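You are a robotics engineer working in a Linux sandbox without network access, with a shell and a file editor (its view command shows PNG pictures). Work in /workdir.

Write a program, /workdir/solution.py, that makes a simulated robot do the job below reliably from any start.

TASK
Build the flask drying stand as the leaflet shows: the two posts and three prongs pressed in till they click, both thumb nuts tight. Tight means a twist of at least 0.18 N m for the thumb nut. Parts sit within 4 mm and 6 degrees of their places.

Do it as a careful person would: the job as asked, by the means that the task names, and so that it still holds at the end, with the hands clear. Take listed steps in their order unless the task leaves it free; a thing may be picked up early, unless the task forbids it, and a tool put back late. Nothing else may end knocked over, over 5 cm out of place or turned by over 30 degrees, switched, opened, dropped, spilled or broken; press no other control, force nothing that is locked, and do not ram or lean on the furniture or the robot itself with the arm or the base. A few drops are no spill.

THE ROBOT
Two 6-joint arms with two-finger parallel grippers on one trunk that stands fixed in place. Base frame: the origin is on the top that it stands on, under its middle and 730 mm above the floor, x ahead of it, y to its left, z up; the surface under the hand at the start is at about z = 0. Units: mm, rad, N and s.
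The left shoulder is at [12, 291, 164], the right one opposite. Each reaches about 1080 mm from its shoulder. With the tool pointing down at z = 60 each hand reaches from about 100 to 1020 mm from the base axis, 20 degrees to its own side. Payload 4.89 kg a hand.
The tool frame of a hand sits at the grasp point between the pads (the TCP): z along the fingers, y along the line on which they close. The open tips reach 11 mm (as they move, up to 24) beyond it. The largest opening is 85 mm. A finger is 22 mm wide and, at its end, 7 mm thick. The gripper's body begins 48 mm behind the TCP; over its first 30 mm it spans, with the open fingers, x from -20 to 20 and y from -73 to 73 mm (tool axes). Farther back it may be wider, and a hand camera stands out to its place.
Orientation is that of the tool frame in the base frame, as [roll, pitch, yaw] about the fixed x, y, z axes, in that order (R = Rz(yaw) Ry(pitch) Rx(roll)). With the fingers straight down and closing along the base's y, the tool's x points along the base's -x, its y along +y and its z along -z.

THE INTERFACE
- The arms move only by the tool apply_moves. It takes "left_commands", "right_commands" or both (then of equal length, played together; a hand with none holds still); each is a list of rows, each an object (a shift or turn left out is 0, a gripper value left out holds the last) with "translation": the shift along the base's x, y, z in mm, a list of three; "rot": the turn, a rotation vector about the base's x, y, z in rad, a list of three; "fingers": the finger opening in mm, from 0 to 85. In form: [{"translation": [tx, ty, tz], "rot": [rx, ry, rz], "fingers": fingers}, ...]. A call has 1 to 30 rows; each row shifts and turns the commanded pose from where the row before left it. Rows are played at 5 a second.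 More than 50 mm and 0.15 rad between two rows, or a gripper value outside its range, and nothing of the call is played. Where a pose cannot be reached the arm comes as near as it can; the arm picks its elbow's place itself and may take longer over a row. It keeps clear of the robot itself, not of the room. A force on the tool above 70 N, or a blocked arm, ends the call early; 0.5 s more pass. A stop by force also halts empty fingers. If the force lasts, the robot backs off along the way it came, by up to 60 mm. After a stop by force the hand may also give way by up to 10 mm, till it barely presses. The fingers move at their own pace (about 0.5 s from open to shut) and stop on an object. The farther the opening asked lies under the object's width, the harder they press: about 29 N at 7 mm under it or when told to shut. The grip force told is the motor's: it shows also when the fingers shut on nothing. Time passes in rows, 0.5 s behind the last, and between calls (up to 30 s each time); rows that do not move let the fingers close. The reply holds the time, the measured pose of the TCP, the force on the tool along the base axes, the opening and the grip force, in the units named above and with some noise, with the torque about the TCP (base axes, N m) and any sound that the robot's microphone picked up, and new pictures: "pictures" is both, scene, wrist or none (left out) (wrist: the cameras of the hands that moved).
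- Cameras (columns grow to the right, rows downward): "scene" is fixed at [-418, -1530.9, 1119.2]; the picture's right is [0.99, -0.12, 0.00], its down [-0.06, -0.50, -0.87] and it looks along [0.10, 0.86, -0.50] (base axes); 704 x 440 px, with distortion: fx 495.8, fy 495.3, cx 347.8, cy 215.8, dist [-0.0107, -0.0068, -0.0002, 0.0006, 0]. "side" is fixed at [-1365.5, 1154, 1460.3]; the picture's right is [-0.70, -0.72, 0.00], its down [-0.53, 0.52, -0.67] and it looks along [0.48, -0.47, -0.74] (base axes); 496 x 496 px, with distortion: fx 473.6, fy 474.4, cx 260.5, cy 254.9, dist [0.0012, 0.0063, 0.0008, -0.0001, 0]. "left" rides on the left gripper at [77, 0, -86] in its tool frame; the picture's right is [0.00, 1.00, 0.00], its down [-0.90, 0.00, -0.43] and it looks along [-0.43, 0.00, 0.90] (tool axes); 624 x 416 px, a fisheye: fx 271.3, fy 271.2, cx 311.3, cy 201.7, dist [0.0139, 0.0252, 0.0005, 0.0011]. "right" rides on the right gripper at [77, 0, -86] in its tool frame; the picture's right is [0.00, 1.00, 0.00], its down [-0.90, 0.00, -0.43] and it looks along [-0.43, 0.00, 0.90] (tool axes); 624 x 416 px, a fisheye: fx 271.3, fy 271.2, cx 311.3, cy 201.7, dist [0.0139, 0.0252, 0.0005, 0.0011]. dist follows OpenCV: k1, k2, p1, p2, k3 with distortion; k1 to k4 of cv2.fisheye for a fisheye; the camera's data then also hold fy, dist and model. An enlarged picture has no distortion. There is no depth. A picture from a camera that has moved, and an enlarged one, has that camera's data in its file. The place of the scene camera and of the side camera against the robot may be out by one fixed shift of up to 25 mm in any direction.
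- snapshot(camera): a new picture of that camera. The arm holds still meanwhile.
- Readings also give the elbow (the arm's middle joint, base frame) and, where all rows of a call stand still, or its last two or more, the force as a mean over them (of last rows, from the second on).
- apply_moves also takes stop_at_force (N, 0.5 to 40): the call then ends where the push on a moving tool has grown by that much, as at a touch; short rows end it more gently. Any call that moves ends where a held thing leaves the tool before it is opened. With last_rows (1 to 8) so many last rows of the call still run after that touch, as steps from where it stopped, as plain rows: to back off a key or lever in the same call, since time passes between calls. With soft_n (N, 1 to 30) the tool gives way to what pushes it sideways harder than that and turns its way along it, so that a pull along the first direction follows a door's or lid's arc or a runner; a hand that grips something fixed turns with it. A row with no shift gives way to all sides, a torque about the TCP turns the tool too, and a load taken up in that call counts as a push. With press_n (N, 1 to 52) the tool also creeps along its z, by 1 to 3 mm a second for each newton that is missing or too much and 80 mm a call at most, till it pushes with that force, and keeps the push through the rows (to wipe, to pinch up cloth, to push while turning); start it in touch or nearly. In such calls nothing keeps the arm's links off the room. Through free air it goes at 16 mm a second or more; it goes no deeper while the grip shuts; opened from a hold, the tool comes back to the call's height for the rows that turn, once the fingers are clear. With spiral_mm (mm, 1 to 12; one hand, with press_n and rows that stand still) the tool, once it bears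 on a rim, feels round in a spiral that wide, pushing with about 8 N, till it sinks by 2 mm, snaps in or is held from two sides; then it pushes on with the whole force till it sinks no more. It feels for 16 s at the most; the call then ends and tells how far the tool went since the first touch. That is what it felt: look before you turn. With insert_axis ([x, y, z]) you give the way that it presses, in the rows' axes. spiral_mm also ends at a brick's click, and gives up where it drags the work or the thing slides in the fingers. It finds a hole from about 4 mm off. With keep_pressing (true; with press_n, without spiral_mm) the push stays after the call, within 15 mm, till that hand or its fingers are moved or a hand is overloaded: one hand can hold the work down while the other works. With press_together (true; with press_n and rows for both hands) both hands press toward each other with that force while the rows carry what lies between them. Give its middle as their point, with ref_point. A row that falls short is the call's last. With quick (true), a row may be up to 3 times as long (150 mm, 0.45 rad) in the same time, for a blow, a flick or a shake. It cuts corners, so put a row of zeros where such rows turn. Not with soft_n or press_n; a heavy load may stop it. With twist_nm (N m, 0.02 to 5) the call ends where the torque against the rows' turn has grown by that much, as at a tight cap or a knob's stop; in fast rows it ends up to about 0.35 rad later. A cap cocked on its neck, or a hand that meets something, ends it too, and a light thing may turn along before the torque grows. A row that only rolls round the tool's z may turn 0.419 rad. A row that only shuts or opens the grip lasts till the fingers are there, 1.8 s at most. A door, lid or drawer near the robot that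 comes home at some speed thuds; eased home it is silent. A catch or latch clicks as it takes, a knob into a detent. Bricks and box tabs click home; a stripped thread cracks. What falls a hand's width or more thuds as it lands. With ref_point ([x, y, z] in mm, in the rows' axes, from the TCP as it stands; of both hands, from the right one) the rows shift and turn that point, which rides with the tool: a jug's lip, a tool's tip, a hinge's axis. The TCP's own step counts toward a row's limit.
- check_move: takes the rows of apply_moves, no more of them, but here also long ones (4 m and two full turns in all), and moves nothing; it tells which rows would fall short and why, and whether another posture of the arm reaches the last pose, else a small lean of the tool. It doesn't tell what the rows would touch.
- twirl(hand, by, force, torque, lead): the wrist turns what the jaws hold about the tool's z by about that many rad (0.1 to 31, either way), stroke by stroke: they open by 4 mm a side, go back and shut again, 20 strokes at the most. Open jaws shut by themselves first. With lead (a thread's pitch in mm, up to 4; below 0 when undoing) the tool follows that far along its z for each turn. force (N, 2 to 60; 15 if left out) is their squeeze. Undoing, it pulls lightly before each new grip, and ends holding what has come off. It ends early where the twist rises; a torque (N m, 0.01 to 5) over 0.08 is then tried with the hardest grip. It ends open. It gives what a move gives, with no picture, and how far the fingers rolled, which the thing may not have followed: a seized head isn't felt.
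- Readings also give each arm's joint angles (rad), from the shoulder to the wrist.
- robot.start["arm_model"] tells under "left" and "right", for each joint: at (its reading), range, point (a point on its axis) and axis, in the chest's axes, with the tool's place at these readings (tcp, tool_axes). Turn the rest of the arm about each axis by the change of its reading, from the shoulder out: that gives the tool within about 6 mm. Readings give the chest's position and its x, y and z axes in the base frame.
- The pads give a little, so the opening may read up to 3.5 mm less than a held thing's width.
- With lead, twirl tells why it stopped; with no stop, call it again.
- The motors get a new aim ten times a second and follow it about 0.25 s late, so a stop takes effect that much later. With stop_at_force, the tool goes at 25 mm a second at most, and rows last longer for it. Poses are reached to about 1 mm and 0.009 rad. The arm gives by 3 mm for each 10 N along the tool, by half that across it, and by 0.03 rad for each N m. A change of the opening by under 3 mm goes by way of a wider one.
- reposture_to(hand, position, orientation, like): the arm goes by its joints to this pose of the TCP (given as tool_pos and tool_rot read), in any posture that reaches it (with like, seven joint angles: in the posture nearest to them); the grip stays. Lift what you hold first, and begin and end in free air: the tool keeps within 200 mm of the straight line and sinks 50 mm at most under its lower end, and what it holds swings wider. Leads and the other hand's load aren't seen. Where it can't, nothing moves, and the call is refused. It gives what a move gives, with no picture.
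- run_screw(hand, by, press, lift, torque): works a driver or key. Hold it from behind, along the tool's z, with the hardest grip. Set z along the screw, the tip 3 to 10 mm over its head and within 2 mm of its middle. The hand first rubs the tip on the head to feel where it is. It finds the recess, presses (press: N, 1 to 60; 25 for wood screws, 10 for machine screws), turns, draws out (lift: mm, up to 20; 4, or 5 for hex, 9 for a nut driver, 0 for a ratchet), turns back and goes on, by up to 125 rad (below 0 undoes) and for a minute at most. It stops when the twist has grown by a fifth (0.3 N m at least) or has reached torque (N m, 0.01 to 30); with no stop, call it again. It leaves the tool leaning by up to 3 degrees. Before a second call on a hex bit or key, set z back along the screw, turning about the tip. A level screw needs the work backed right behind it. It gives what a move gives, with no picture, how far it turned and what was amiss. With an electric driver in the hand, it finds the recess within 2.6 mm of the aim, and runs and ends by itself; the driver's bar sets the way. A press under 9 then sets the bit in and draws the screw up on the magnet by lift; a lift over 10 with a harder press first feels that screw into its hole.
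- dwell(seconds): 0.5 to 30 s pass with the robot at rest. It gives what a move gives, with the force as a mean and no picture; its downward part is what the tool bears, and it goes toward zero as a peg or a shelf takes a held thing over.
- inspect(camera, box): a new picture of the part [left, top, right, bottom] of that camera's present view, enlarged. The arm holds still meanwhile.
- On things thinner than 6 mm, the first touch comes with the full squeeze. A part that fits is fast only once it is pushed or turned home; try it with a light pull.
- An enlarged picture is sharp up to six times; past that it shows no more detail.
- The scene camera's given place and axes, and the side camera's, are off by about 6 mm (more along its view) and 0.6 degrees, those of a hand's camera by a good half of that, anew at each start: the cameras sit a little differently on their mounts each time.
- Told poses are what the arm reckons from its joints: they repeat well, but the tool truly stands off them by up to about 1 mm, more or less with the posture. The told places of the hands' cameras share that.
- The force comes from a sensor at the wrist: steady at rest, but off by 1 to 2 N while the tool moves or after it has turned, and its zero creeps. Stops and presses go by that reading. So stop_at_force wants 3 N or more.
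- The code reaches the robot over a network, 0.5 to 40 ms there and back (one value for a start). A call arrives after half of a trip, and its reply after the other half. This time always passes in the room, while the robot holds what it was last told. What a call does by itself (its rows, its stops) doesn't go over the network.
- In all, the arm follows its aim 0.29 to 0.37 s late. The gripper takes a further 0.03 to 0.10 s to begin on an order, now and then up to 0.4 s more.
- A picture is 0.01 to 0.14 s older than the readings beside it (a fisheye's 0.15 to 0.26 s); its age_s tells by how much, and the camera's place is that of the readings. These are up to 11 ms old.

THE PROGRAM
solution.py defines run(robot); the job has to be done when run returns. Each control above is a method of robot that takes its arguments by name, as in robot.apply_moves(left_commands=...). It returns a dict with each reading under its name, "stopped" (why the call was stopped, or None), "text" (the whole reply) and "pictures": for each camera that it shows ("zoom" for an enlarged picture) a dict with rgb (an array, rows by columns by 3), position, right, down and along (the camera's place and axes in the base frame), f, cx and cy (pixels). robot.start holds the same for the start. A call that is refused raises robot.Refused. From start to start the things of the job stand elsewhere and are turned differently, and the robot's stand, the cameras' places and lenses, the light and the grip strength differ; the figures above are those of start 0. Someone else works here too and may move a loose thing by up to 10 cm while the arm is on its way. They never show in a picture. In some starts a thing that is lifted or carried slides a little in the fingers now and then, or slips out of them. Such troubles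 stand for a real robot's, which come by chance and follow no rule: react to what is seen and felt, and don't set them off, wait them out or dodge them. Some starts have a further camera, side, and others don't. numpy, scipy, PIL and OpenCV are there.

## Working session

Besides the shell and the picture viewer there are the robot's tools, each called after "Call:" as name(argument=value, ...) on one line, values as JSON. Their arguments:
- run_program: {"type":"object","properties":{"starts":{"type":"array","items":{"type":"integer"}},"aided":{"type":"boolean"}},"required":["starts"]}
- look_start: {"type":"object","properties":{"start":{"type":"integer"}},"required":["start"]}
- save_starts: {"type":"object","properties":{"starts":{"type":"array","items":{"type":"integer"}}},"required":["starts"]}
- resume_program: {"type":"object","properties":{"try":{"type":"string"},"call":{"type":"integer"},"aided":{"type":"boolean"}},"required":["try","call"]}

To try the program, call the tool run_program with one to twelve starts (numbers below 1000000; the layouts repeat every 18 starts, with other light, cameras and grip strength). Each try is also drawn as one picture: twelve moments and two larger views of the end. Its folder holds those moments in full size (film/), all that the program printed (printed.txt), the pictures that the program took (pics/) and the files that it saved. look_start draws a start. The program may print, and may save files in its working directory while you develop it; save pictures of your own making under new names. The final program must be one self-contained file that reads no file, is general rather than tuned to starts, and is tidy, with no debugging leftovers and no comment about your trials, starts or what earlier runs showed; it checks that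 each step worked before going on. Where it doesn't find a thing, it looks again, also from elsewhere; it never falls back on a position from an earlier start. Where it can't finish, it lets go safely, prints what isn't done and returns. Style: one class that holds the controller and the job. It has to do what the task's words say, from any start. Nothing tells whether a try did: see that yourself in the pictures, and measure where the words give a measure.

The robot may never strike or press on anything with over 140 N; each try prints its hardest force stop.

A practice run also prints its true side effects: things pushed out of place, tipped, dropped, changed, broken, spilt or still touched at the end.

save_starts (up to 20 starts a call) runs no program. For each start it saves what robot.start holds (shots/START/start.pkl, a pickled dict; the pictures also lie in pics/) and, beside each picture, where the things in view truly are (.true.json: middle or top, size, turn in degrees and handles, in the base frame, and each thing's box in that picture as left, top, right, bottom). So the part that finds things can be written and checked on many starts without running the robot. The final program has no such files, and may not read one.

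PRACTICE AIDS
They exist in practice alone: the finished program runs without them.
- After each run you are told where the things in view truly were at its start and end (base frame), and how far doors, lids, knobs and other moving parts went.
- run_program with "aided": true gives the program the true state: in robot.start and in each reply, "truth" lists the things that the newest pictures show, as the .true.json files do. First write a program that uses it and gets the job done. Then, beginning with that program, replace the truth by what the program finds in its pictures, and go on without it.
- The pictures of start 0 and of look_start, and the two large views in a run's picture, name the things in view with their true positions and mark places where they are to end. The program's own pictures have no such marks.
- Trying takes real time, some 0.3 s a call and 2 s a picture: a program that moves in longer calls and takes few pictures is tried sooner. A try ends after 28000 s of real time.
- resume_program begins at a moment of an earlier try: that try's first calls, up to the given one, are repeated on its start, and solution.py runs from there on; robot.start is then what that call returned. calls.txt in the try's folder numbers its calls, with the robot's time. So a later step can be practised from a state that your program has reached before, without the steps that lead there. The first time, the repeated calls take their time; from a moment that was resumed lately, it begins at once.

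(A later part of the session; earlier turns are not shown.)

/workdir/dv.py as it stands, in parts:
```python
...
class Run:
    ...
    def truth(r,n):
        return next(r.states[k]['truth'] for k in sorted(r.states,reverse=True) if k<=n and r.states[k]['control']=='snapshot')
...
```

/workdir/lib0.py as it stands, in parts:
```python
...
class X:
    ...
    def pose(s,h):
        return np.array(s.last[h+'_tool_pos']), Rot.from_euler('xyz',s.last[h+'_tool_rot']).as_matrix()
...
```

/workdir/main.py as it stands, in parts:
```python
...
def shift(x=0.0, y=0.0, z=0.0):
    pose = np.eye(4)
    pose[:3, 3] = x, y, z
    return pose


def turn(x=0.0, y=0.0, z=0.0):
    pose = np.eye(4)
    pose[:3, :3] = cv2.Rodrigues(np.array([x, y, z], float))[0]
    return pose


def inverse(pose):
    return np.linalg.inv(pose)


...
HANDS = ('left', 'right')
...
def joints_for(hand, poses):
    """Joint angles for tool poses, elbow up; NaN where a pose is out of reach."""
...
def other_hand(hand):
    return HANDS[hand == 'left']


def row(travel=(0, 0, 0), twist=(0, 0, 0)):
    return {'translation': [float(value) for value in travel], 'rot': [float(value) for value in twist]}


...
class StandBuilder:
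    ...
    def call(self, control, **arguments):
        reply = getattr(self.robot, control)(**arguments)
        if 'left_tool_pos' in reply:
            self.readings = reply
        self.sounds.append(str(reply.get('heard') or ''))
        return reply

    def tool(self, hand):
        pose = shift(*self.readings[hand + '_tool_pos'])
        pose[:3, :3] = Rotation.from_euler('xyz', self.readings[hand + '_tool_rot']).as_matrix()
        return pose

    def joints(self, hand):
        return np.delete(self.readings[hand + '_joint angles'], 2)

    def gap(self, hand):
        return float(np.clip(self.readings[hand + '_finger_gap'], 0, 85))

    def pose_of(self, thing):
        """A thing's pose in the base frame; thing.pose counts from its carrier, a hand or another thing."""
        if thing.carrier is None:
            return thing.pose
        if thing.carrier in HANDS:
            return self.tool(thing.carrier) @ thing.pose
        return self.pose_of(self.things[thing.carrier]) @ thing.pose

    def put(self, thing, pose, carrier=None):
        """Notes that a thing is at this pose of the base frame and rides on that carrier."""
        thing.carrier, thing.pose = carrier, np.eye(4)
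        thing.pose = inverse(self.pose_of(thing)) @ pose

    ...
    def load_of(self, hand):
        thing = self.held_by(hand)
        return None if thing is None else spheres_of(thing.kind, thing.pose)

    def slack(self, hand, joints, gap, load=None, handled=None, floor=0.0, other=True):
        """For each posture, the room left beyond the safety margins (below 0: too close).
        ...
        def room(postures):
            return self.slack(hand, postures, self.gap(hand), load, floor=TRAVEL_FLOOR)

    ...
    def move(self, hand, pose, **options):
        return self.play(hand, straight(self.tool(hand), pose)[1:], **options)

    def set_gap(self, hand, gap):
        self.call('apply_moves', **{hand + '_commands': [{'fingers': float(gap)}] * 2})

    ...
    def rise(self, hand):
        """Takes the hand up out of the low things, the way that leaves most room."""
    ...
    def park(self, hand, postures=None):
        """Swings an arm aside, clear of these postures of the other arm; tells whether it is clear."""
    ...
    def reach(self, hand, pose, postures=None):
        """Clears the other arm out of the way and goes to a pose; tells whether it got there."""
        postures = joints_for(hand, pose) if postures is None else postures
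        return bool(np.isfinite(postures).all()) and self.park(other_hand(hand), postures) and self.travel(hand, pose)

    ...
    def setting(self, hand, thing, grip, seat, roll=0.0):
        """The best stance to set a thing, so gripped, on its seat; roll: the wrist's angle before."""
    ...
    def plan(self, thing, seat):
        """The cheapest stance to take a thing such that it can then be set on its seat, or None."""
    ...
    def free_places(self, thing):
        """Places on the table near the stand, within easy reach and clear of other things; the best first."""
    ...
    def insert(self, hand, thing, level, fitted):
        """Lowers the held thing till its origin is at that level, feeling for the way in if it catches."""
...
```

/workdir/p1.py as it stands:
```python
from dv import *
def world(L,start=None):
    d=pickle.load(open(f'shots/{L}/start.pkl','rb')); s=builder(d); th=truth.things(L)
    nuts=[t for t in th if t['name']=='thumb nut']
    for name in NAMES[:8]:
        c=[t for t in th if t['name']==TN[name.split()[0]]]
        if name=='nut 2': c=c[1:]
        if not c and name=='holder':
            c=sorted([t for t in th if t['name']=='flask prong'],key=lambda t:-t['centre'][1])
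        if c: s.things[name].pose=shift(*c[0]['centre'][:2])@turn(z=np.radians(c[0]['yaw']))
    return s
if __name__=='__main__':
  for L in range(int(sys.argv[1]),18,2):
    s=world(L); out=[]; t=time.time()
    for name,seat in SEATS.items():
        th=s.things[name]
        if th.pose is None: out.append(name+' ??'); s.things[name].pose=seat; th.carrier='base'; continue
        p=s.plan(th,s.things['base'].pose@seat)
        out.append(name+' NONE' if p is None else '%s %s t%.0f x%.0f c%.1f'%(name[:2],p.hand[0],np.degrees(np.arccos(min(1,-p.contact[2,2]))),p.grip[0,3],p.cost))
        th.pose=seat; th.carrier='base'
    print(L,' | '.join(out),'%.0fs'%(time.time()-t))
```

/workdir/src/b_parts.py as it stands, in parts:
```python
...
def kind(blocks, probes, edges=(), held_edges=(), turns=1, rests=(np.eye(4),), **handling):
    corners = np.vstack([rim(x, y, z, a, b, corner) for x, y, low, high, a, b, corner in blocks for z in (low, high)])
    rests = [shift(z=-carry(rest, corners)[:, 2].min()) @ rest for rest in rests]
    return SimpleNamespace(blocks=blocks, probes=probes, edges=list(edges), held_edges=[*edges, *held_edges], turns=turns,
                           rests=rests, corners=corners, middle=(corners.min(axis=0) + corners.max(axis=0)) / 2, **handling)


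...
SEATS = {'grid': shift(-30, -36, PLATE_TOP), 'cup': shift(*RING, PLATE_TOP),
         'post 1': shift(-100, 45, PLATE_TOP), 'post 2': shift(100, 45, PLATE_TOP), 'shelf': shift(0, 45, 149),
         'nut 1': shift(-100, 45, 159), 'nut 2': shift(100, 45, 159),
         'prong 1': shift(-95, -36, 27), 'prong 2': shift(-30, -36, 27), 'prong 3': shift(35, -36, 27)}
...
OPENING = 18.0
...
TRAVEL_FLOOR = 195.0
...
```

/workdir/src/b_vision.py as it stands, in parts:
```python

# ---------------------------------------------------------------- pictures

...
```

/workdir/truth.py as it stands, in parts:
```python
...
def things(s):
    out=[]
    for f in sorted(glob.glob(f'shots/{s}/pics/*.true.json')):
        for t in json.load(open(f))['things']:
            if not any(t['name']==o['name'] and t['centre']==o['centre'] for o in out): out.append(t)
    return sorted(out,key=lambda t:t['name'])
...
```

```bash
cd /workdir; f=runs/016_start3/log.txt; n=$(grep -n "> insert nut 1" $f | head -1 | cut -d: -f1); sed -n "$((n-14)),$((n+130))p" $f | sed -E 's/^ +//; s/stopped in row ([0-9]+) \([a-z]+ hand\): /r\1 /; s/ +/ /g' | grep -v -E "dwell|mv2 " | cut -c1-200 | head -75
```

```text
fit nut 1 q 0.53 seen 0.62 moved [ 0.08 0.16 -0.08] [ 2. -1. -0.] 
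< measure_in_hand None at [221.5 176. 216.8] yaw 24.2 tilt 0.2 | TRUE d [-0.5 -0. -0.2] yaw -97.0 tilt 2 inhand [ 0.11 0.03 26.79] pitch -0.1
> measure_base right
> track base
#223 inspect right [160, 0, 432, 272]
fit base q 0.83 seen 0.30 moved [ 1.24 0.35 -0.13] [-0. -0. 2.] 
< track True at [169.2 80.5 26.4] yaw -95.4 tilt 0.2 | TRUE d [ 0.2 -0.5 0.4] yaw -96.0 tilt 0 
#224 t332 mv4 r [223.0, 176.9, 201.0] F [0.2, 0.3, 0.5] Tz -0.03 g 28.0 
#225 snapshot right 
> measure_in_hand nut 1 right
fit nut 1 q 0.60 seen 0.62 moved [ 0.15 0.25 -0.21] [ 3. -2. 0.] 
< measure_in_hand None at [223.2 177. 183. ] yaw 24.7 tilt 0.4 | TRUE d [ 0.2 0. -0. ] yaw -97.0 tilt 2 inhand [-0.18 0.05 27. ] pitch 0.0
#226 t334 mv3 r [223.3, 175.6, 196.3] F [0.2, 0.8, 0.8] Tz -0.03 g 28.0 
#227 t335 mv3 r [223.6, 176.6, 196.4] F [0.1, 0.2, 0.6] Tz -0.02 g 28.0 
> insert nut 1 right True
#228 t336 mv4 r {'stop_at_force': 4.5} [223.8, 176.3, 194.2] F [-0.3, -1.8, -1.1] Tz 0.0 g 28.0 STOP r4 the force on the tool changed by as much as was asked; the commanded pose now l 
#229 t338 mv5 r {'press_n': 5} [223.6, 176.5, 191.1] F [-1.6, -4.5, 5.0] Tz 0.01 g 28.0 
> tighten nut 1 right
#230 t341 mv8 r {'press_n': 4, 'twist_nm': 0.13} [223.6, 175.8, 190.7] F [-3.7, -8.5, 4.8] Tz 0.09 g 28.0 
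#232 t346 mv8 r [224.0, 176.8, 186.8] F [0.4, -0.3, -0.1] Tz 0.0 g 38.0 
#235 t352 mv8 r {'press_n': 4, 'twist_nm': 0.13} [223.2, 175.3, 186.4] F [-3.1, -12.6, 2.8] Tz 0.1 g 27.6 
#237 t356 mv8 r [223.8, 176.8, 183.3] F [0.2, -0.1, -0.1] Tz -0.01 g 37.6 
#240 t362 mv8 r {'press_n': 4, 'twist_nm': 0.13} [223.3, 175.4, 182.8] F [-2.5, -12.7, 2.5] Tz 0.1 g 27.6 
#242 t366 mv8 r [224.0, 177.5, 181.6] F [0.7, 0.8, 6.3] Tz -0.08 g 38.0 
#245 t370 mv8 r {'press_n': 4, 'twist_nm': 0.13} [224.2, 176.1, 182.7] F [-0.2, -1.4, -0.4] Tz 0.01 g 27.6 STOP r4 the torque grew by the amount asked; the commanded pose is now the measured one 
#247 t373 mv4 r [224.3, 176.1, 182.7] F [0.2, -0.2, -0.4] Tz 0.0 g 37.6 
#250 t377 mv5 r {'press_n': 7} [223.8, 176.6, 182.9] F [-1.3, -1.2, 6.9] Tz -0.03 g 27.6 
#251 t384 mv28 r {'press_n': 7, 'twist_nm': 0.29} [224.0, 176.2, 182.8] F [-2.2, -1.8, 5.2] Tz 0.05 g 27.6 
#254 t389 mv8 r [224.1, 176.2, 181.6] F [0.5, 1.8, 8.4] Tz -0.1 g 38.8 
#257 t394 mv8 r {'press_n': 4, 'twist_nm': 0.13} [223.4, 176.1, 182.8] F [-4.7, -2.9, 2.6] Tz 0.08 g 27.6 
#259 t398 mv8 r [224.6, 176.0, 181.9] F [1.3, 1.2, 1.8] Tz -0.03 g 38.4 
#262 t403 mv8 r {'press_n': 4, 'twist_nm': 0.13} [223.4, 176.1, 182.8] F [-1.2, -1.0, -0.7] Tz 0.01 g 27.2 STOP r8 the torque grew by the amount asked; the commanded pose is now the measured one 
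#264 t406 mv4 r [223.4, 176.2, 182.8] F [0.5, 0.4, 0.2] Tz 0.0 g 38.0 
#267 t410 mv5 r {'press_n': 7} [223.5, 176.3, 183.0] F [-0.2, -1.6, 7.0] Tz -0.01 g 26.8 
#268 t416 mv28 r {'press_n': 7, 'twist_nm': 0.29} [223.5, 176.2, 182.9] F [-0.9, -2.2, 5.7] Tz 0.04 g 26.8 
#271 t422 mv8 r [222.9, 175.9, 181.4] F [-1.1, 1.4, 8.2] Tz -0.13 g 38.4 
#274 t426 mv8 r {'press_n': 4, 'twist_nm': 0.13} [223.2, 176.2, 182.8] F [1.2, 0.4, 1.8] Tz -0.03 g 26.8 STOP r5 the torque grew by the amount asked; the commanded pose is now the measured one 
#276 t429 mv4 r [223.3, 176.3, 182.8] F [0.8, 0.8, 1.9] Tz -0.03 g 38.0 
#279 t433 mv5 r {'press_n': 7} [223.2, 176.1, 182.9] F [0.0, -1.4, 8.3] Tz -0.06 g 27.2 
#280 t440 mv28 r {'press_n': 7, 'twist_nm': 0.29} [223.3, 176.1, 182.8] F [0.3, -1.1, 5.9] Tz 0.04 g 27.2 
#283 t444 mv6 r [223.6, 176.7, 181.6] F [1.5, 1.3, 4.7] Tz -0.08 g 38.4 
#286 t450 mv8 r {'press_n': 4, 'twist_nm': 0.13} [223.5, 175.6, 182.7] F [-0.2, -3.8, 4.4] Tz 0.02 g 27.6 
#288 t454 mv8 r [223.9, 176.6, 181.8] F [1.1, 0.3, 1.6] Tz -0.01 g 38.4 
#291 t459 mv8 r {'press_n': 4, 'twist_nm': 0.13} [223.3, 175.6, 182.6] F [-0.5, -4.3, 3.5] Tz 0.02 g 27.6 
#293 t463 mv8 r [223.8, 176.5, 181.7] F [1.1, 0.7, 2.1] Tz -0.02 g 38.4 
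#296 t468 mv8 r {'press_n': 4, 'twist_nm': 0.13} [223.4, 175.5, 182.7] F [-1.2, -4.4, 3.6] Tz 0.06 g 27.6 
#298 t472 mv8 r [223.9, 176.6, 181.6] F [1.3, 0.8, 1.6] Tz -0.02 g 38.4 
#301 t477 mv8 r {'press_n': 4, 'twist_nm': 0.13} [223.3, 175.4, 182.8] F [-0.7, -4.0, 3.4] Tz 0.02 g 27.6 
#303 t481 mv8 r [223.7, 176.5, 181.8] F [1.1, 0.7, 1.5] Tz -0.03 g 38.4 
#306 t486 mv8 r {'press_n': 4, 'twist_nm': 0.13} [223.2, 175.5, 183.0] F [-0.7, -4.2, 3.5] Tz 0.07 g 27.6 
#308 t490 mv8 r [223.9, 176.3, 182.4] F [1.1, 0.7, 1.7] Tz -0.03 g 38.4 
#311 t496 mv8 r {'press_n': 4, 'twist_nm': 0.13} [223.3, 175.6, 182.7] F [-0.2, -4.0, 3.8] Tz 0.04 g 27.6 
#313 t500 mv8 r [223.9, 176.6, 181.9] F [1.0, 0.9, 1.7] Tz -0.02 g 38.4 
#316 t505 mv8 r {'press_n': 4, 'twist_nm': 0.13} [223.5, 175.6, 182.9] F [-1.0, -3.8, 1.2] Tz 0.05 g 27.6 
#318 t509 mv8 r [223.7, 176.5, 182.6] F [1.1, 1.0, 1.7] Tz -0.02 g 38.4 
#321 t514 mv8 r {'press_n': 4, 'twist_nm': 0.13} [223.2, 176.1, 182.6] F [0.7, 1.0, 1.3] Tz -0.2 g 27.2 STOP r7 the torque grew by the amount asked; the commanded pose is now the measured one HEARD po
#323 t517 mv4 r [223.3, 176.1, 182.7] F [0.9, 0.9, 2.2] Tz -0.05 g 38.4 
#326 t521 mv5 r {'press_n': 7} [223.3, 176.1, 182.9] F [0.7, -0.5, 9.5] Tz -0.02 g 27.2 
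#327 t522 mv28 r {'press_n': 7, 'twist_nm': 0.29} [223.3, 176.1, 182.8] F [1.0, 0.8, 3.1] Tz -0.2 g 27.2 STOP r3 the torque grew by the amount asked; the commanded pose is now the measured one 
#330 t526 mv4 r [223.4, 176.2, 182.7] F [1.0, 1.0, 1.7] Tz -0.04 g 38.4 
#333 t529 mv8 r {'press_n': 4, 'twist_nm': 0.13} [223.9, 176.6, 182.8] F [0.6, 3.2, 1.4] Tz -0.37 g 27.2 STOP r3 the torque grew by the amount asked; the commanded pose is now the measured one 
#338 t536 mv5 r {'press_n': 7} [223.5, 176.1, 183.3] F [0.4, -0.1, 8.0] Tz -0.01 g 28.0 HEARD snap
#339 t540 mv28 r {'press_n': 7, 'twist_nm': 0.29} [223.5, 176.1, 183.0] F [1.2, 0.6, 2.5] Tz -0.24 g 26.8 STOP r10 the torque grew by the amount asked; the commanded pose is now the measured on HEARD 
#345 t547 mv8 r {'press_n': 4, 'twist_nm': 0.13} [223.3, 176.2, 182.6] F [0.9, 3.9, 1.8] Tz -0.31 g 27.2 STOP r3 the torque grew by the amount asked; the commanded pose is now the measured one HEARD p
#350 t553 mv5 r {'press_n': 7} [223.3, 176.1, 182.7] F [0.5, -0.1, 6.4] Tz -0.04 g 28.0 
#351 t557 mv28 r {'press_n': 7, 'twist_nm': 0.29} [223.5, 176.2, 182.6] F [0.6, 0.3, 3.5] Tz -0.27 g 26.8 STOP r10 the torque grew by the amount asked; the commanded pose is now the measured on 
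```

```bash
cd /workdir && cat > fk.py <<'EOF'
from p1 import *
class Fake:
    class Refused(Exception): pass
    def __init__(f,start): f.start={k:v for k,v in start.items() if k!='pictures'}; f.r=dict(f.start); f.rows=0
    def apply_moves(f,left_commands=None,right_commands=None,**k):
        r=f.r=dict(f.r); r['stopped']=None
        for h,rows in(('left',left_commands),('right',right_commands)):
            if not rows: continue
            T=shift(*r[h+'_tool_pos']); T[:3,:3]=Rotation.from_euler('xyz',r[h+'_tool_rot']).as_matrix()
            for w in rows:
                f.rows+=1; T[:3,3]+=w.get('translation',0); T[:3,:3]=turn(*w.get('rot',[0,0,0]))[:3,:3]@T[:3,:3]
                if 'fingers' in w: r[h+'_finger_gap']=w['fingers']
            q=joints_for(h,T)[0]
            if not np.isfinite(q).all(): r['stopped']='unreachable'; continue
            r[h+'_tool_pos']=T[:3,3]; r[h+'_tool_rot']=Rotation.from_matrix(T[:3,:3]).as_euler('xyz'); r[h+'_joint angles']=np.insert(q,2,0)
        return r
def fake(L):
    s=world(L); s.robot=Fake(s.readings); th=truth.things(L)
    if s.things['holder'].pose is None: print('no holder')
    for h in HANDS: s.move(h,shift(z=430-s.tool(h)[2,3])@s.tool(h))
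    return s
def why(s,h,pose,postures):
    q=joints_for(h,pose)[0]; o=other_hand(h)
    return 'park %s room(end) %.0f start %.0f  nofloor %.0f alone %.0f'%(s.park(o,postures),s.slack(h,q,s.gap(h),s.load_of(h),floor=TRAVEL_FLOOR)[0],s.slack(h,s.joints(h),s.gap(h),s.load_of(h),floor=TRAVEL_FLOOR)[0],s.slack(h,q,s.gap(h),s.load_of(h))[0],s.slack(h,q,s.gap(h),s.load_of(h),other=False)[0])+' q %s other %s'%(q,s.joints(o))
if __name__=='__main__':
  for L in range(int(sys.argv[1]),18,2):
    s=fake(L); t=time.time()
    for name,seat in SEATS.items():
        th=s.things[name]; S=s.things['base'].pose@seat
        if th.pose is not None:
          for goal in [S]+s.free_places(th):
            p=s.plan(th,goal)
            if p: break
          if p is None: print(L,name,'NO PLAN')
          else:
            h=p.hand
            if not s.reach(h,p.top,p.postures): print(L,name,'pick',h,why(s,h,p.top,p.postures))
            else:
                s.set_gap(h,th.kind.width); s.move(h,p.contact); s.put(th,s.pose_of(th),h); s.move(h,p.above); s.rise(h)
                q=s.setting(h,th,inverse(th.pose),goal,s.joints(h)[5])
                if q is None: print(L,name,'no setting')
                elif not s.reach(h,q.top,q.postures): print(L,name,'set',h,why(s,h,q.top,q.postures))
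                s.set_gap(h,th.kind.width+OPENING)
        th.pose=seat; th.carrier='base'
    print(L,'rows',s.robot.rows,'%.0fs'%(time.time()-t))
EOF
(python3 fk.py 0 > p1_0.txt 2>&1 &  python3 fk.py 1 > p1_1.txt 2>&1; wait); cat p1_0.txt p1_1.txt | sort -n | cut -c1-220
```

```text
0 rows 673 4s
1 rows 666 6s
2 cup pick left park False room(end) -67 start 102  nofloor -67 alone 57 q [ 1.34  0.26  1.48  1.74  1.57 -0.8 ] other [ 0.86 -0.13  1.99  1.86  1.57 -1.1 ]
2 post 1 pick left park False room(end) -57 start 102  nofloor -57 alone 106 q [1.08 0.49 1.03 1.52 1.57 2.53] other [ 0.86 -0.13  1.99  1.86  1.57 -1.1 ]
2 post 2 pick left park False room(end) -59 start 102  nofloor -59 alone 74 q [ 1.12  0.63  0.81  1.44  1.57 -0.58] other [ 0.86 -0.13  1.99  1.86  1.57 -1.1 ]
2 prong 3 pick left park False room(end) -101 start 102  nofloor -101 alone 47 q [ 1.15  0.78  0.6   1.6   1.44 -0.53] other [ 0.86 -0.17  1.77  1.6   1.57 -2.15]
2 rows 319 9s
3 rows 647 6s
4 cup pick left park False room(end) -76 start 125  nofloor -76 alone 58 q [ 1.25  0.56  1.04  1.6   1.57 -0.38] other [-0.17 -0.01  1.37  1.36  1.57 -0.17]
4 grid pick right park False room(end) -82 start 94  nofloor -82 alone 32 q [ 1.27  0.55  1.15  1.71  1.57 -1.61] other [0.39 0.27 1.04 1.32 1.57 0.39]
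4 rows 459 3s
5 rows 650 6s
6 grid pick right park False room(end) -32 start 86  nofloor -32 alone 73 q [ 1.23  0.5   1.23  1.73  1.57 -0.59] other [0.31 0.17 1.17 1.34 1.57 0.31]
6 rows 628 6s
7 rows 643 6s
8 grid pick right park False room(end) -44 start 99  nofloor -44 alone 43 q [1.23 0.52 1.2  1.72 1.57 0.81] other [0.27 0.13 1.22 1.35 1.57 0.28]
8 rows 510 5s
9 grid pick right park True room(end) 22 start 109  nofloor 22 alone 27 q [1.16 0.97 0.42 1.39 1.57 0.1 ] other [0.27 0.12 1.23 1.35 1.57 0.27]
9 rows 658 7s
10 nut 1 pick left park False room(end) -76 start 19  nofloor -76 alone 63 q [ 1.12  0.7   0.94  1.73  1.32 -1.22] other [-1.8  -0.25  1.6   1.35  1.57  0.  ]
10 nut 2 pick left park False room(end) -35 start 19  nofloor -35 alone 54 q [ 1.22  0.54  1.17  1.71  1.57 -0.04] other [-1.8  -0.25  1.6   1.35  1.57  0.  ]
10 rows 568 5s
11 nut 1 pick left park False room(end) -96 start 102  nofloor -96 alone 62 q [ 1.14  0.49  1.3   2.    1.41 -0.67] other [ 0.64 -0.39  2.18  1.79  1.57  1.55]
11 rows 636 4s
12 cup pick left park True room(end) 3 start 91  nofloor 3 alone 55 q [ 1.51  0.53  1.09  1.62  1.57 -0.2 ] other [-1.8  -0.25  1.6   1.35  1.57 -0.  ]
12 nut 1 pick left park False room(end) -62 start 102  nofloor -62 alone 40 q [1.24 0.53 1.18 1.71 1.57 0.07] other [ 0.81 -0.14  1.77  1.63  1.57  2.37]
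12 rows 502 6s
12 shelf pick right park False room(end) -74 start 98  nofloor -74 alone 42 q [ 1.15  0.81  0.73  1.53  1.57 -0.94] other [-1.8  -0.25  1.6   1.35  1.57  0.  ]
13 rows 620 6s
14 grid pick right park False room(end) -66 start 96  nofloor -66 alone 57 q [ 1.23  0.51  1.23  1.73  1.57 -0.15] other [0.43 0.32 0.98 1.3  1.57 0.43]
14 rows 584 5s
15 rows 620 5s
16 rows 700 5s
17 grid pick right park True room(end) 24 start 104  nofloor 25 alone 36 q [1.15 0.88 0.6  1.48 1.57 0.58] other [0.2  0.05 1.3  1.36 1.57 0.2 ]
17 rows 502 5s
```

```bash
cd /workdir && ls && wc -l src/*.py && cat mk.sh && cat src/a_geom.py src/b_parts.py
```

```text
__pycache__
c1.py
c2.py
c3.py
c4.py
d1.py
d2.py
d3.py
d3_0.pkl
d3_1.pkl
d3r.py
d4.py
dv.py
e1.py
feat.pkl
fk.py
g1.py
g2.py
g3.py
geo.py
kin.py
lg.sh
lib0.py
main.py
mk.sh
mont.py
p1.py
p1_0.txt
p1_1.txt
p2.py
p3.py
pics
q.py
runs
sh.py
shots
solution.py
src
start0
t_survey.py
tail.py
truth.py
v
  189 src/a_geom.py
  136 src/b_parts.py
  278 src/b_vision.py
  218 src/c_motion.py
   87 src/d_see.py
  112 src/e_find.py
   88 src/f_plan.py
  273 src/g_job.py
 1381 total
#!/bin/bash
cd /workdir; cat src/*.py > main.py; if [ "$1" = final ]; then cp main.py solution.py; else cat main.py tail.py > solution.py; fi; python3 -m py_compile solution.py && wc -l solution.py
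"""Builds the flask drying stand with two arms and their hand cameras.

Order of the leaflet: grid, cup, two posts, shelf, two thumb nuts, three prongs.
Each part is found in a picture, gripped, measured in the hand, felt into its
place and checked there. Lengths are mm, angles rad, poses 4 x 4 matrices.
"""
from itertools import product
from types import SimpleNamespace

import cv2
import numpy as np
from scipy.ndimage import map_coordinates
from scipy.spatial.transform import Rotation

# ---------------------------------------------------------------- geometry

UP = np.array([0.0, 0.0, 1.0])
DOWN = np.diag([-1.0, 1.0, -1.0, 1.0])


def shift(x=0.0, y=0.0, z=0.0):
    pose = np.eye(4)
    pose[:3, 3] = x, y, z
    return pose


def turn(x=0.0, y=0.0, z=0.0):
    pose = np.eye(4)
    pose[:3, :3] = cv2.Rodrigues(np.array([x, y, z], float))[0]
    return pose


def inverse(pose):
    return np.linalg.inv(pose)


def carry(pose, points):
    """Points of a pose's own frame in the frame that the pose is given in."""
    points = np.asarray(points, float)
    if pose.ndim == 2:
        return points @ pose[:3, :3].T + pose[:3, 3]
    return points @ pose[:, :3, :3].transpose(0, 2, 1) + pose[:, None, :3, 3]


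def rotation_between(start, end):
    return Rotation.from_matrix(end[:3, :3] @ start[:3, :3].T).as_rotvec()


def length(vectors):
    return np.linalg.norm(vectors, axis=-1)


def unit(vectors):
    return vectors / (length(vectors)[..., None] + 1e-12)


def straight(start, end, step=12.0):
    """Poses along a straight move, both ends included."""
    travel, twist = end[:3, 3] - start[:3, 3], rotation_between(start, end)
    count = max(1, int(np.ceil(max(length(travel), 330 * length(twist)) / step)))
    share = np.linspace(0, 1, count + 1)[:, None]
    poses = np.tile(start, (count + 1, 1, 1))
    poses[:, :3, :3] = Rotation.from_rotvec(share * twist).as_matrix() @ start[:3, :3]
    poses[:, :3, 3] += share * travel
    return poses


def block(x, y, low, high, half_x, half_y=None, corner=0.0):
    """An upright prism with rounded corners; round if only one half width is given."""
    if half_y is None:
        half_y = corner = half_x
    return x, y, low, high, half_x, half_y, corner


def rim(x, y, z, half_x, half_y=None, corner=0.0):
    """Points round a level rounded rectangle or circle."""
    if half_y is None:
        half_y = corner = half_x
    angle = (np.arange(48) // 12 + np.arange(48) % 12 / 11) * np.pi / 2
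    side = np.repeat([[1, 1], [-1, 1], [-1, -1], [1, -1]], 12, axis=0)
    flat = side * [half_x - corner, half_y - corner] + corner * np.c_[np.cos(angle), np.sin(angle)]
    return np.unique(np.c_[flat + [x, y], np.full(48, z)].round(6), axis=0)


def distance_to_blocks(points, pose, blocks):
    """Distance from each point to the nearest of a thing's blocks (below 0 inside)."""
    x, y, low, high, half_x, half_y, corner = np.array(blocks, float).T
    local = carry(inverse(pose), points.reshape(-1, 3))
    out_x = abs(local[:, :1] - x) - half_x + corner
    out_y = abs(local[:, 1:2] - y) - half_y + corner
    out_z = abs(local[:, 2:] - (low + high) / 2) - (high - low) / 2
    flat = np.hypot(np.maximum(out_x, 0), np.maximum(out_y, 0)) - corner
    distance = np.hypot(np.maximum(flat, 0), np.maximum(out_z, 0))
    return distance.min(axis=1).reshape(points.shape[:-1])


# ---------------------------------------------------------------- the robot's shape

HANDS = ('left', 'right')
MIRROR = {'left': np.array([1.0, -1.0, 1.0]), 'right': np.ones(3)}
SHOULDER = np.array([60.0, -420.0, 164.0])
UPPER_ARM, FOREARM, WRIST_OFFSET, WRIST_LINK, HAND_LENGTH = 425.0, 392.0, 134.0, 100.0, 242.0
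JOINT_LOW = np.array([-2.9, -1.6, 0.2, -1.1, 0.35, -2.98])
JOINT_HIGH = np.array([2.9, 1.9, 2.77, 4.7, 2.8, 2.98])
ARM_RADII = np.array([76, 62, 62, 58, 60] + [52] * 9 + [60] * 3 + [46] * 8 + [44] * 4, float)
PEDESTAL, UPPER_PARTS, FOREARM_PARTS, WRIST_PARTS = 3, 14, slice(17, 24), 25
MAST = np.array([[0, 0, 20, 52], [15, 0, 95, 42], [-45, 0, 110, 36]]
                + [[20 - 0.19 * z, 0, z, 26] for z in range(130, 1000, 25)], float)


def finger_reach(gap):
    """How far the finger tips stand beyond the TCP at this opening."""
    return np.sqrt(57.1 ** 2 - (gap / 2 - 4.9) ** 2) - 32


def hand_spheres(gap):
    """The hand as spheres (x, y, z, radius) in the tool frame."""
    tip, half = finger_reach(gap), gap / 2
    spheres = [[0, 0, z, 43] for z in (-255, -215, -180, -145, -112)]
    spheres += [[-46, 0, -105, 24], [50, 0, -112, 14], [85, 0, -103, 22]]
    for side in (-1, 1):
        spheres += [[0, side * 24, -72, 27], [0, side * (58 + 0.12 * gap), -72, 17],
                    [0, side * (half + 24), tip - 52, 16], [0, side * (half + 9), tip - 47, 13],
                    [0, side * (41 + 0.31 * gap), tip / 2 - 62, 16]]
        spheres += [[x, side * (half + out), tip - back, radius] for x in (-6, 6)
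                    for out, back, radius in ((4, 5.5, 5.5), (5, 14, 6.5), (7, 23, 7.5), (8, 33, 8))]
    return np.array(spheres, float)


def forward(hand, joints):
    """Tool poses and the middles of the arm's spheres for rows of six joint angles."""
    q = np.atleast_2d(joints).T[:, :, None]
    out = np.hstack([np.cos(q[0]), np.sin(q[0]), 0 * q[0]])
    across = np.cross(UP, out)
    shoulder = SHOULDER + 0 * out
    elbow = shoulder + UPPER_ARM * (out * np.sin(q[1]) + UP * np.cos(q[1]))
    cuff = elbow + FOREARM * (out * np.sin(q[1] + q[2]) + UP * np.cos(q[1] + q[2]))
    pitch = q[1] + q[2] - q[3]
    back = UP * np.sin(pitch) - out * np.cos(pitch)
    knuckle = cuff + WRIST_OFFSET * across
    z = np.sin(q[4]) * np.cross(back, across) + np.cos(q[4]) * across
    x = np.cos(q[5]) * back + np.sin(q[5]) * np.cross(z, back)
    tcp = knuckle - WRIST_LINK * back + HAND_LENGTH * z
    middles = [shoulder + UP * rise for rise in (-134, -70, 10)]
    middles += [shoulder + across * offset for offset in (70, 145)]
    middles += [shoulder + 138 * across + t * (elbow - shoulder) for t in np.linspace(0.1, 0.9, 9)]
    middles += [elbow + across * offset for offset in (145, 75, 7)]
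    middles += [elbow + 7 * across + t * (cuff - elbow) for t in np.linspace(0.12, 0.9, 8)]
    middles += [cuff, cuff + 65 * across, knuckle + 8 * back, knuckle - 50 * back]
    mirror = MIRROR[hand]
    poses = np.tile(np.eye(4), (len(out), 1, 1))
    poses[:, :3] = np.stack([x * mirror, np.cross(z * mirror, x * mirror), z * mirror, tcp * mirror], axis=2)
    return poses, np.stack(middles, axis=1) * mirror


def joints_for(hand, poses):
    """Joint angles for tool poses, elbow up; NaN where a pose is out of reach."""
    poses = poses.reshape(-1, 4, 4)
    x, z, tcp = (poses[:, :3, column] * MIRROR[hand] for column in (0, 2, 3))
    wrist = tcp - HAND_LENGTH * z - SHOULDER
    with np.errstate(invalid='ignore'):
        swing = np.arctan2(wrist[:, 1], wrist[:, 0]) - np.arcsin(WRIST_OFFSET / length(wrist[:, :2]))
        out = np.c_[np.cos(swing), np.sin(swing), 0 * swing]
        across = np.cross(UP, out)
        back = unit(np.cross(across, z))
        knuckle = wrist + WRIST_LINK * back
        far, high = (knuckle * out).sum(axis=1), knuckle[:, 2]
        bend = np.arccos((far ** 2 + high ** 2 - UPPER_ARM ** 2 - FOREARM ** 2) / (2 * UPPER_ARM * FOREARM))
        lean = np.arctan2(far, high) - np.arctan2(FOREARM * np.sin(bend), UPPER_ARM + FOREARM * np.cos(bend))
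        pitch = np.arctan2(back[:, 2], -(back * out).sum(axis=1))
        joints = np.c_[swing, lean, bend, lean + bend - pitch, np.arccos((z * across).sum(axis=1)),
                       np.arctan2((x * np.cross(z, back)).sum(axis=1), (x * back).sum(axis=1))]
        joints[~((joints > JOINT_LOW) & (joints < JOINT_HIGH)).all(axis=1)] = np.nan
    return joints


def gaps_between(middles, radii, other_middles, other_radii):
    """For each posture, the least gap between two sets of spheres."""
    square = ((middles ** 2).sum(axis=-1)[..., None] + (other_middles ** 2).sum(axis=-1)[..., None, :]
              - 2 * middles @ np.swapaxes(other_middles, -1, -2))
    return (np.sqrt(np.maximum(square, 0)) - radii[:, None] - other_radii).min(axis=(1, 2))


def other_hand(hand):
    return HANDS[hand == 'left']


def row(travel=(0, 0, 0), twist=(0, 0, 0)):
    return {'translation': [float(value) for value in travel], 'rot': [float(value) for value in twist]}


# ---------------------------------------------------------------- the things of the job
#
# Each kind has its origin under its middle, z up as it stands in the finished stand.
# blocks: its bulk. probes: groups of points that show a colour. edges: convex outlines,
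# each with the cue that tells its inside from its outside. turns: its symmetry about z.
# rests: the ways it can lie on the table. width, spots: where the pads take it.
# lead_in: how far above its seat it meets the stand. push: the force that seats it.

def points(xs, ys, zs):
    return np.array(list(product(xs, ys, zs)), float)


def hull(*rims):
    return np.vstack(rims)


def kind(blocks, probes, edges=(), held_edges=(), turns=1, rests=(np.eye(4),), **handling):
    corners = np.vstack([rim(x, y, z, a, b, corner) for x, y, low, high, a, b, corner in blocks for z in (low, high)])
    rests = [shift(z=-carry(rest, corners)[:, 2].min()) @ rest for rest in rests]
    return SimpleNamespace(blocks=blocks, probes=probes, edges=list(edges), held_edges=[*edges, *held_edges], turns=turns,
                           rests=rests, corners=corners, middle=(corners.min(axis=0) + corners.max(axis=0)) / 2, **handling)


SQUARE_SOCKETS = ((-100, 45), (100, 45))
ROUND_SOCKETS = ((-95, -36), (-30, -36), (35, -36))
RING = (97, -36)
PLATE_TOP = 24.0
UPRIGHT, ON_SIDE, UPSIDE_DOWN = np.eye(4), turn(y=np.pi / 2), turn(y=np.pi)

KINDS = {
    'leaflet': kind(
        [block(0, z / 4, 0, z + 30, 212, 98 - z / 4) for z in range(0, 265, 30)],
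        [('pale', carry(shift(y=-94) @ turn(x=-0.47), points(xs, [0], zs)))
         for xs, zs in ((range(-190, 60, 38), [10]), ([-200], [30, 70, 110]), ([200], [30, 70, 110]),
                        (range(-150, 151, 50), [70, 110, 150]))]
        + [('deep', carry(shift(y=-94) @ turn(x=-0.47), points([98, 118, 138, 158], [0], [26, 40])))]
        + [('wood', points(range(-190, 191, 38), [-108], [0]))]
        + [('wood', points([x], [-98, -90, -82], [0])) for x in (-226, 226)]),
    'base': kind(
        [block(0, 0, 0, PLATE_TOP, 130, 75, 3), block(*RING, 0, 33, 28)]
        + [block(x, y, 0, 52, 11.2, 11.2, 5) for x, y in SQUARE_SOCKETS]
        + [block(x, y, 0, 40, 8.9) for x, y in ROUND_SOCKETS],
        [('pale', np.vstack([points([-65, -20, 20, 65], [8, 35, 66], [24]), points([-121, 121], [8], [24]),
                             points([-120, -62, 2, 60], [-67], [24])])),
         ('dark', np.array([[x, y, 42] for x, y in SQUARE_SOCKETS] + [[x, y, 33] for x, y in ROUND_SOCKETS], float))],
        [(hull(*[rim(x, y, z, 11.15, 11.15, 5) for z in (24, 52)]), 'dark') for x, y in SQUARE_SOCKETS]
        + [(hull(rim(x, y, 24, 8.9), rim(x, y, 38.3, 8.9), rim(x, y, 39.8, 7.9)), 'dark') for x, y in ROUND_SOCKETS]
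        + [(hull(rim(*RING, 24, 28), rim(*RING, 33, 28)), 'dark'),
           (hull(*[rim(0, 0, z, 130, 75, 2) for z in (1, 23.5)]), 'cool')]),
    'holder': kind([block(0, 0, 0, 19, 125, 25)], []),
    'grid': kind(
        [block(0, 0, 0, 10, 91, 28)],
        [('green', np.vstack([points([-65, 0, 65], [-19, 19], [10]), points([-87, -32, 32, 87], [-24, 24], [10])]))],
        [(hull(rim(0, 0, 0, 91, 28), rim(0, 0, 10, 91, 28)), 'green')]
        + [(rim(x, 0, 10, 9.45), 'gap in green') for x in (-65, 0, 65)],
        turns=2, width=56, spots=[(x, 0, 5) for x in (0, -30, 30, -60, 60)], lead_in=16, push=6),
    'shelf': kind(
        [block(0, 0, 0, 10, 118, 28)],
        [('pale', np.vstack([points([-111, -88, 88, 111], [-20, 20], [10]), points([-44, 0, 44], [-24, 24], [10])]))],
        [(rim(0, 0, 10, 118, 28), 'white')] + [(rim(x, 0, 9.8, 3.5), 'gap in white') for x in (-100, 100)]
        + [(rim(12.5 * k, 0, 10, 1.9, 20.8), 'gap in white') for k in (-6, -3, 0, 3, 6)],
        turns=2, width=56, spots=[(x, 0, 5) for x in (0, -30, 30, -60, 60)], lead_in=21, push=6),
    'cup': kind(
        [block(0, 0, 0, 70, 24)],
        [('blue', rim(0, 0, 68, 20)[::4]), ('deep', points([-10, 10], [-10, 10], [50, 66]))],
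        [(rim(0, 0, 69.6, 24), 'blue'), (rim(0, 0, 69.6, 21), 'gap in white')],
        [(hull(rim(0, 0, 0.5, 24), rim(0, 0, 69.6, 24)), 'blue')],
        turns=12, width=48, spots=[(0, 0, 60)], lead_in=9, push=6),
    'nut': kind(
        [block(0, 0, 0, 18, 14)],
        [('dark', np.vstack([rim(0, 0, 10, 10)[::6], [[0, 0, 10]]]))],
        [(hull(rim(0, 0, 0.7, 13.8), rim(0, 0, 17.2, 13.8)), 'dark')],
        turns=12, width=28, spots=[(0, 0, 9)], lead_in=5, push=5),
    'post': kind(
        [block(0, 0, 0, 125, 7, 7, 1), block(0, 0, 125, 146, 3)],
        [('pale', np.vstack([points([-4, 4], [-4, 4], [125]), [[0, 0, 132]]]))],
        [(rim(0, 0, 125, 7, 7, 1), 'white'), (hull(rim(0, 0, 131, 2.9), rim(0, 0, 144.5, 2.9), rim(0, 0, 146, 2)), 'white')],
        [(hull(rim(0, 0, 0, 7, 7, 1), rim(0, 0, 125, 7, 7, 1)), None)],
        turns=4, width=14, spots=[(0, 0, 110)], lead_in=28, push=12),
    'prong': kind(
        [block(0, 0, 0, 102, 4), block(0, 0, 12.7, 25, 7.7), block(0, 0, 102, 128.5, 6.5)],
        [('green', points([0], [0], [110, 116, 122])), ('not green', rim(0, 0, 116, 24)[::6]),
         ('dark', rim(0, 0, 20, 5)[::8])],
        [(hull(rim(0, 0, 102, 6.5), *[rim(0, 0, 124.5 + 4 * np.sin(a), 2.5 + 4 * np.cos(a))
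                                      for a in np.linspace(0, np.pi / 2, 5)]), 'green'),
         (hull(rim(0, 0, 12.7, 7.7), rim(0, 0, 24, 7.7), rim(0, 0, 25, 6.7)), 'dark')],
        turns=12, width=13.5, spots=[(0, 0, 122), (0, 0, 130)], lead_in=13, push=10),
}

IN_HOLDER = {'post 1': shift(-100, 0, 5), 'post 2': shift(-50, 0, 5),
             'prong 1': shift(0, 0, 6), 'prong 2': shift(50, 0, 6), 'prong 3': shift(100, 0, 6)}
NAMES = ['leaflet', 'base', 'holder', 'grid', 'shelf', 'cup', 'nut 1', 'nut 2'] + list(IN_HOLDER)
SEATS = {'grid': shift(-30, -36, PLATE_TOP), 'cup': shift(*RING, PLATE_TOP),
         'post 1': shift(-100, 45, PLATE_TOP), 'post 2': shift(100, 45, PLATE_TOP), 'shelf': shift(0, 45, 149),
         'nut 1': shift(-100, 45, 159), 'nut 2': shift(100, 45, 159),
         'prong 1': shift(-95, -36, 27), 'prong 2': shift(-30, -36, 27), 'prong 3': shift(35, -36, 27)}
THREAD, STROKE, TIGHT = 6.4, 2.6, 0.24
ATTEMPTS = 4
SHIFT_STEP, TURN_STEP = 1.05, 0.0087
OPENING = 18.0
TILTS = np.radians(np.arange(-90, 91, 15))
LOOKOUTS = [(420, -150, 180), (400, -150, -90), (450, -400, -150), (330, -50, 90), (200, 200, 180), (400, -150, 0)]
TABLE = (-220.0, 780.0, -720.0, 840.0)
TRAVEL_FLOOR = 195.0
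UNSEEN_ZONES = {'leaflet': [block(600, 0, 0, 270, 190, 430)],
                'holder': [block(330, y, 0, 155, 100, 170) for y in (-440, 440)]}


def span(blocks):
    """Radius of a ball about a thing's origin that holds all its blocks."""
    return max(np.sqrt((abs(x) + a) ** 2 + (abs(y) + b) ** 2 + high ** 2) for x, y, _, high, a, b, _ in blocks)


def spheres_of(shape, pose):
    """Spheres (x, y, z, radius) that fill a thing at this pose."""
    spheres = []
    for x, y, low, high, half_x, half_y, _ in shape.blocks:
        half = np.array([half_x, half_y, (high - low) / 2])
        radius = half.min()
        axes = [np.linspace(radius - size, size - radius, 1 + int(np.ceil((size - radius) / max(radius, 9))))
                for size in half]
        middles = carry(pose, points(*axes) + [x, y, (low + high) / 2])
        spheres.append(np.c_[middles, np.full(len(middles), radius + 1)])
    return np.vstack(spheres)


def surround(shape, rest):
    """Probes of bare table round a thing that rests on it in this way."""
    corners = carry(rest, shape.corners)
    low, high = corners.min(axis=0), corners.max(axis=0)
    half = (high - low)[:2] / 2 + 7 + min(high[2], 30) / 4
    around = [[x * half[0], side * half[1]] for x in (-0.6, 0, 0.6) for side in (-1, 1)]
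    around += [[side * half[0], y * half[1]] for y in (-0.6, 0, 0.6) for side in (-1, 1)]
    return 'wood', np.c_[around + (low + high)[:2] / 2, np.full(12, min(high[2] / 2, 10))]
```

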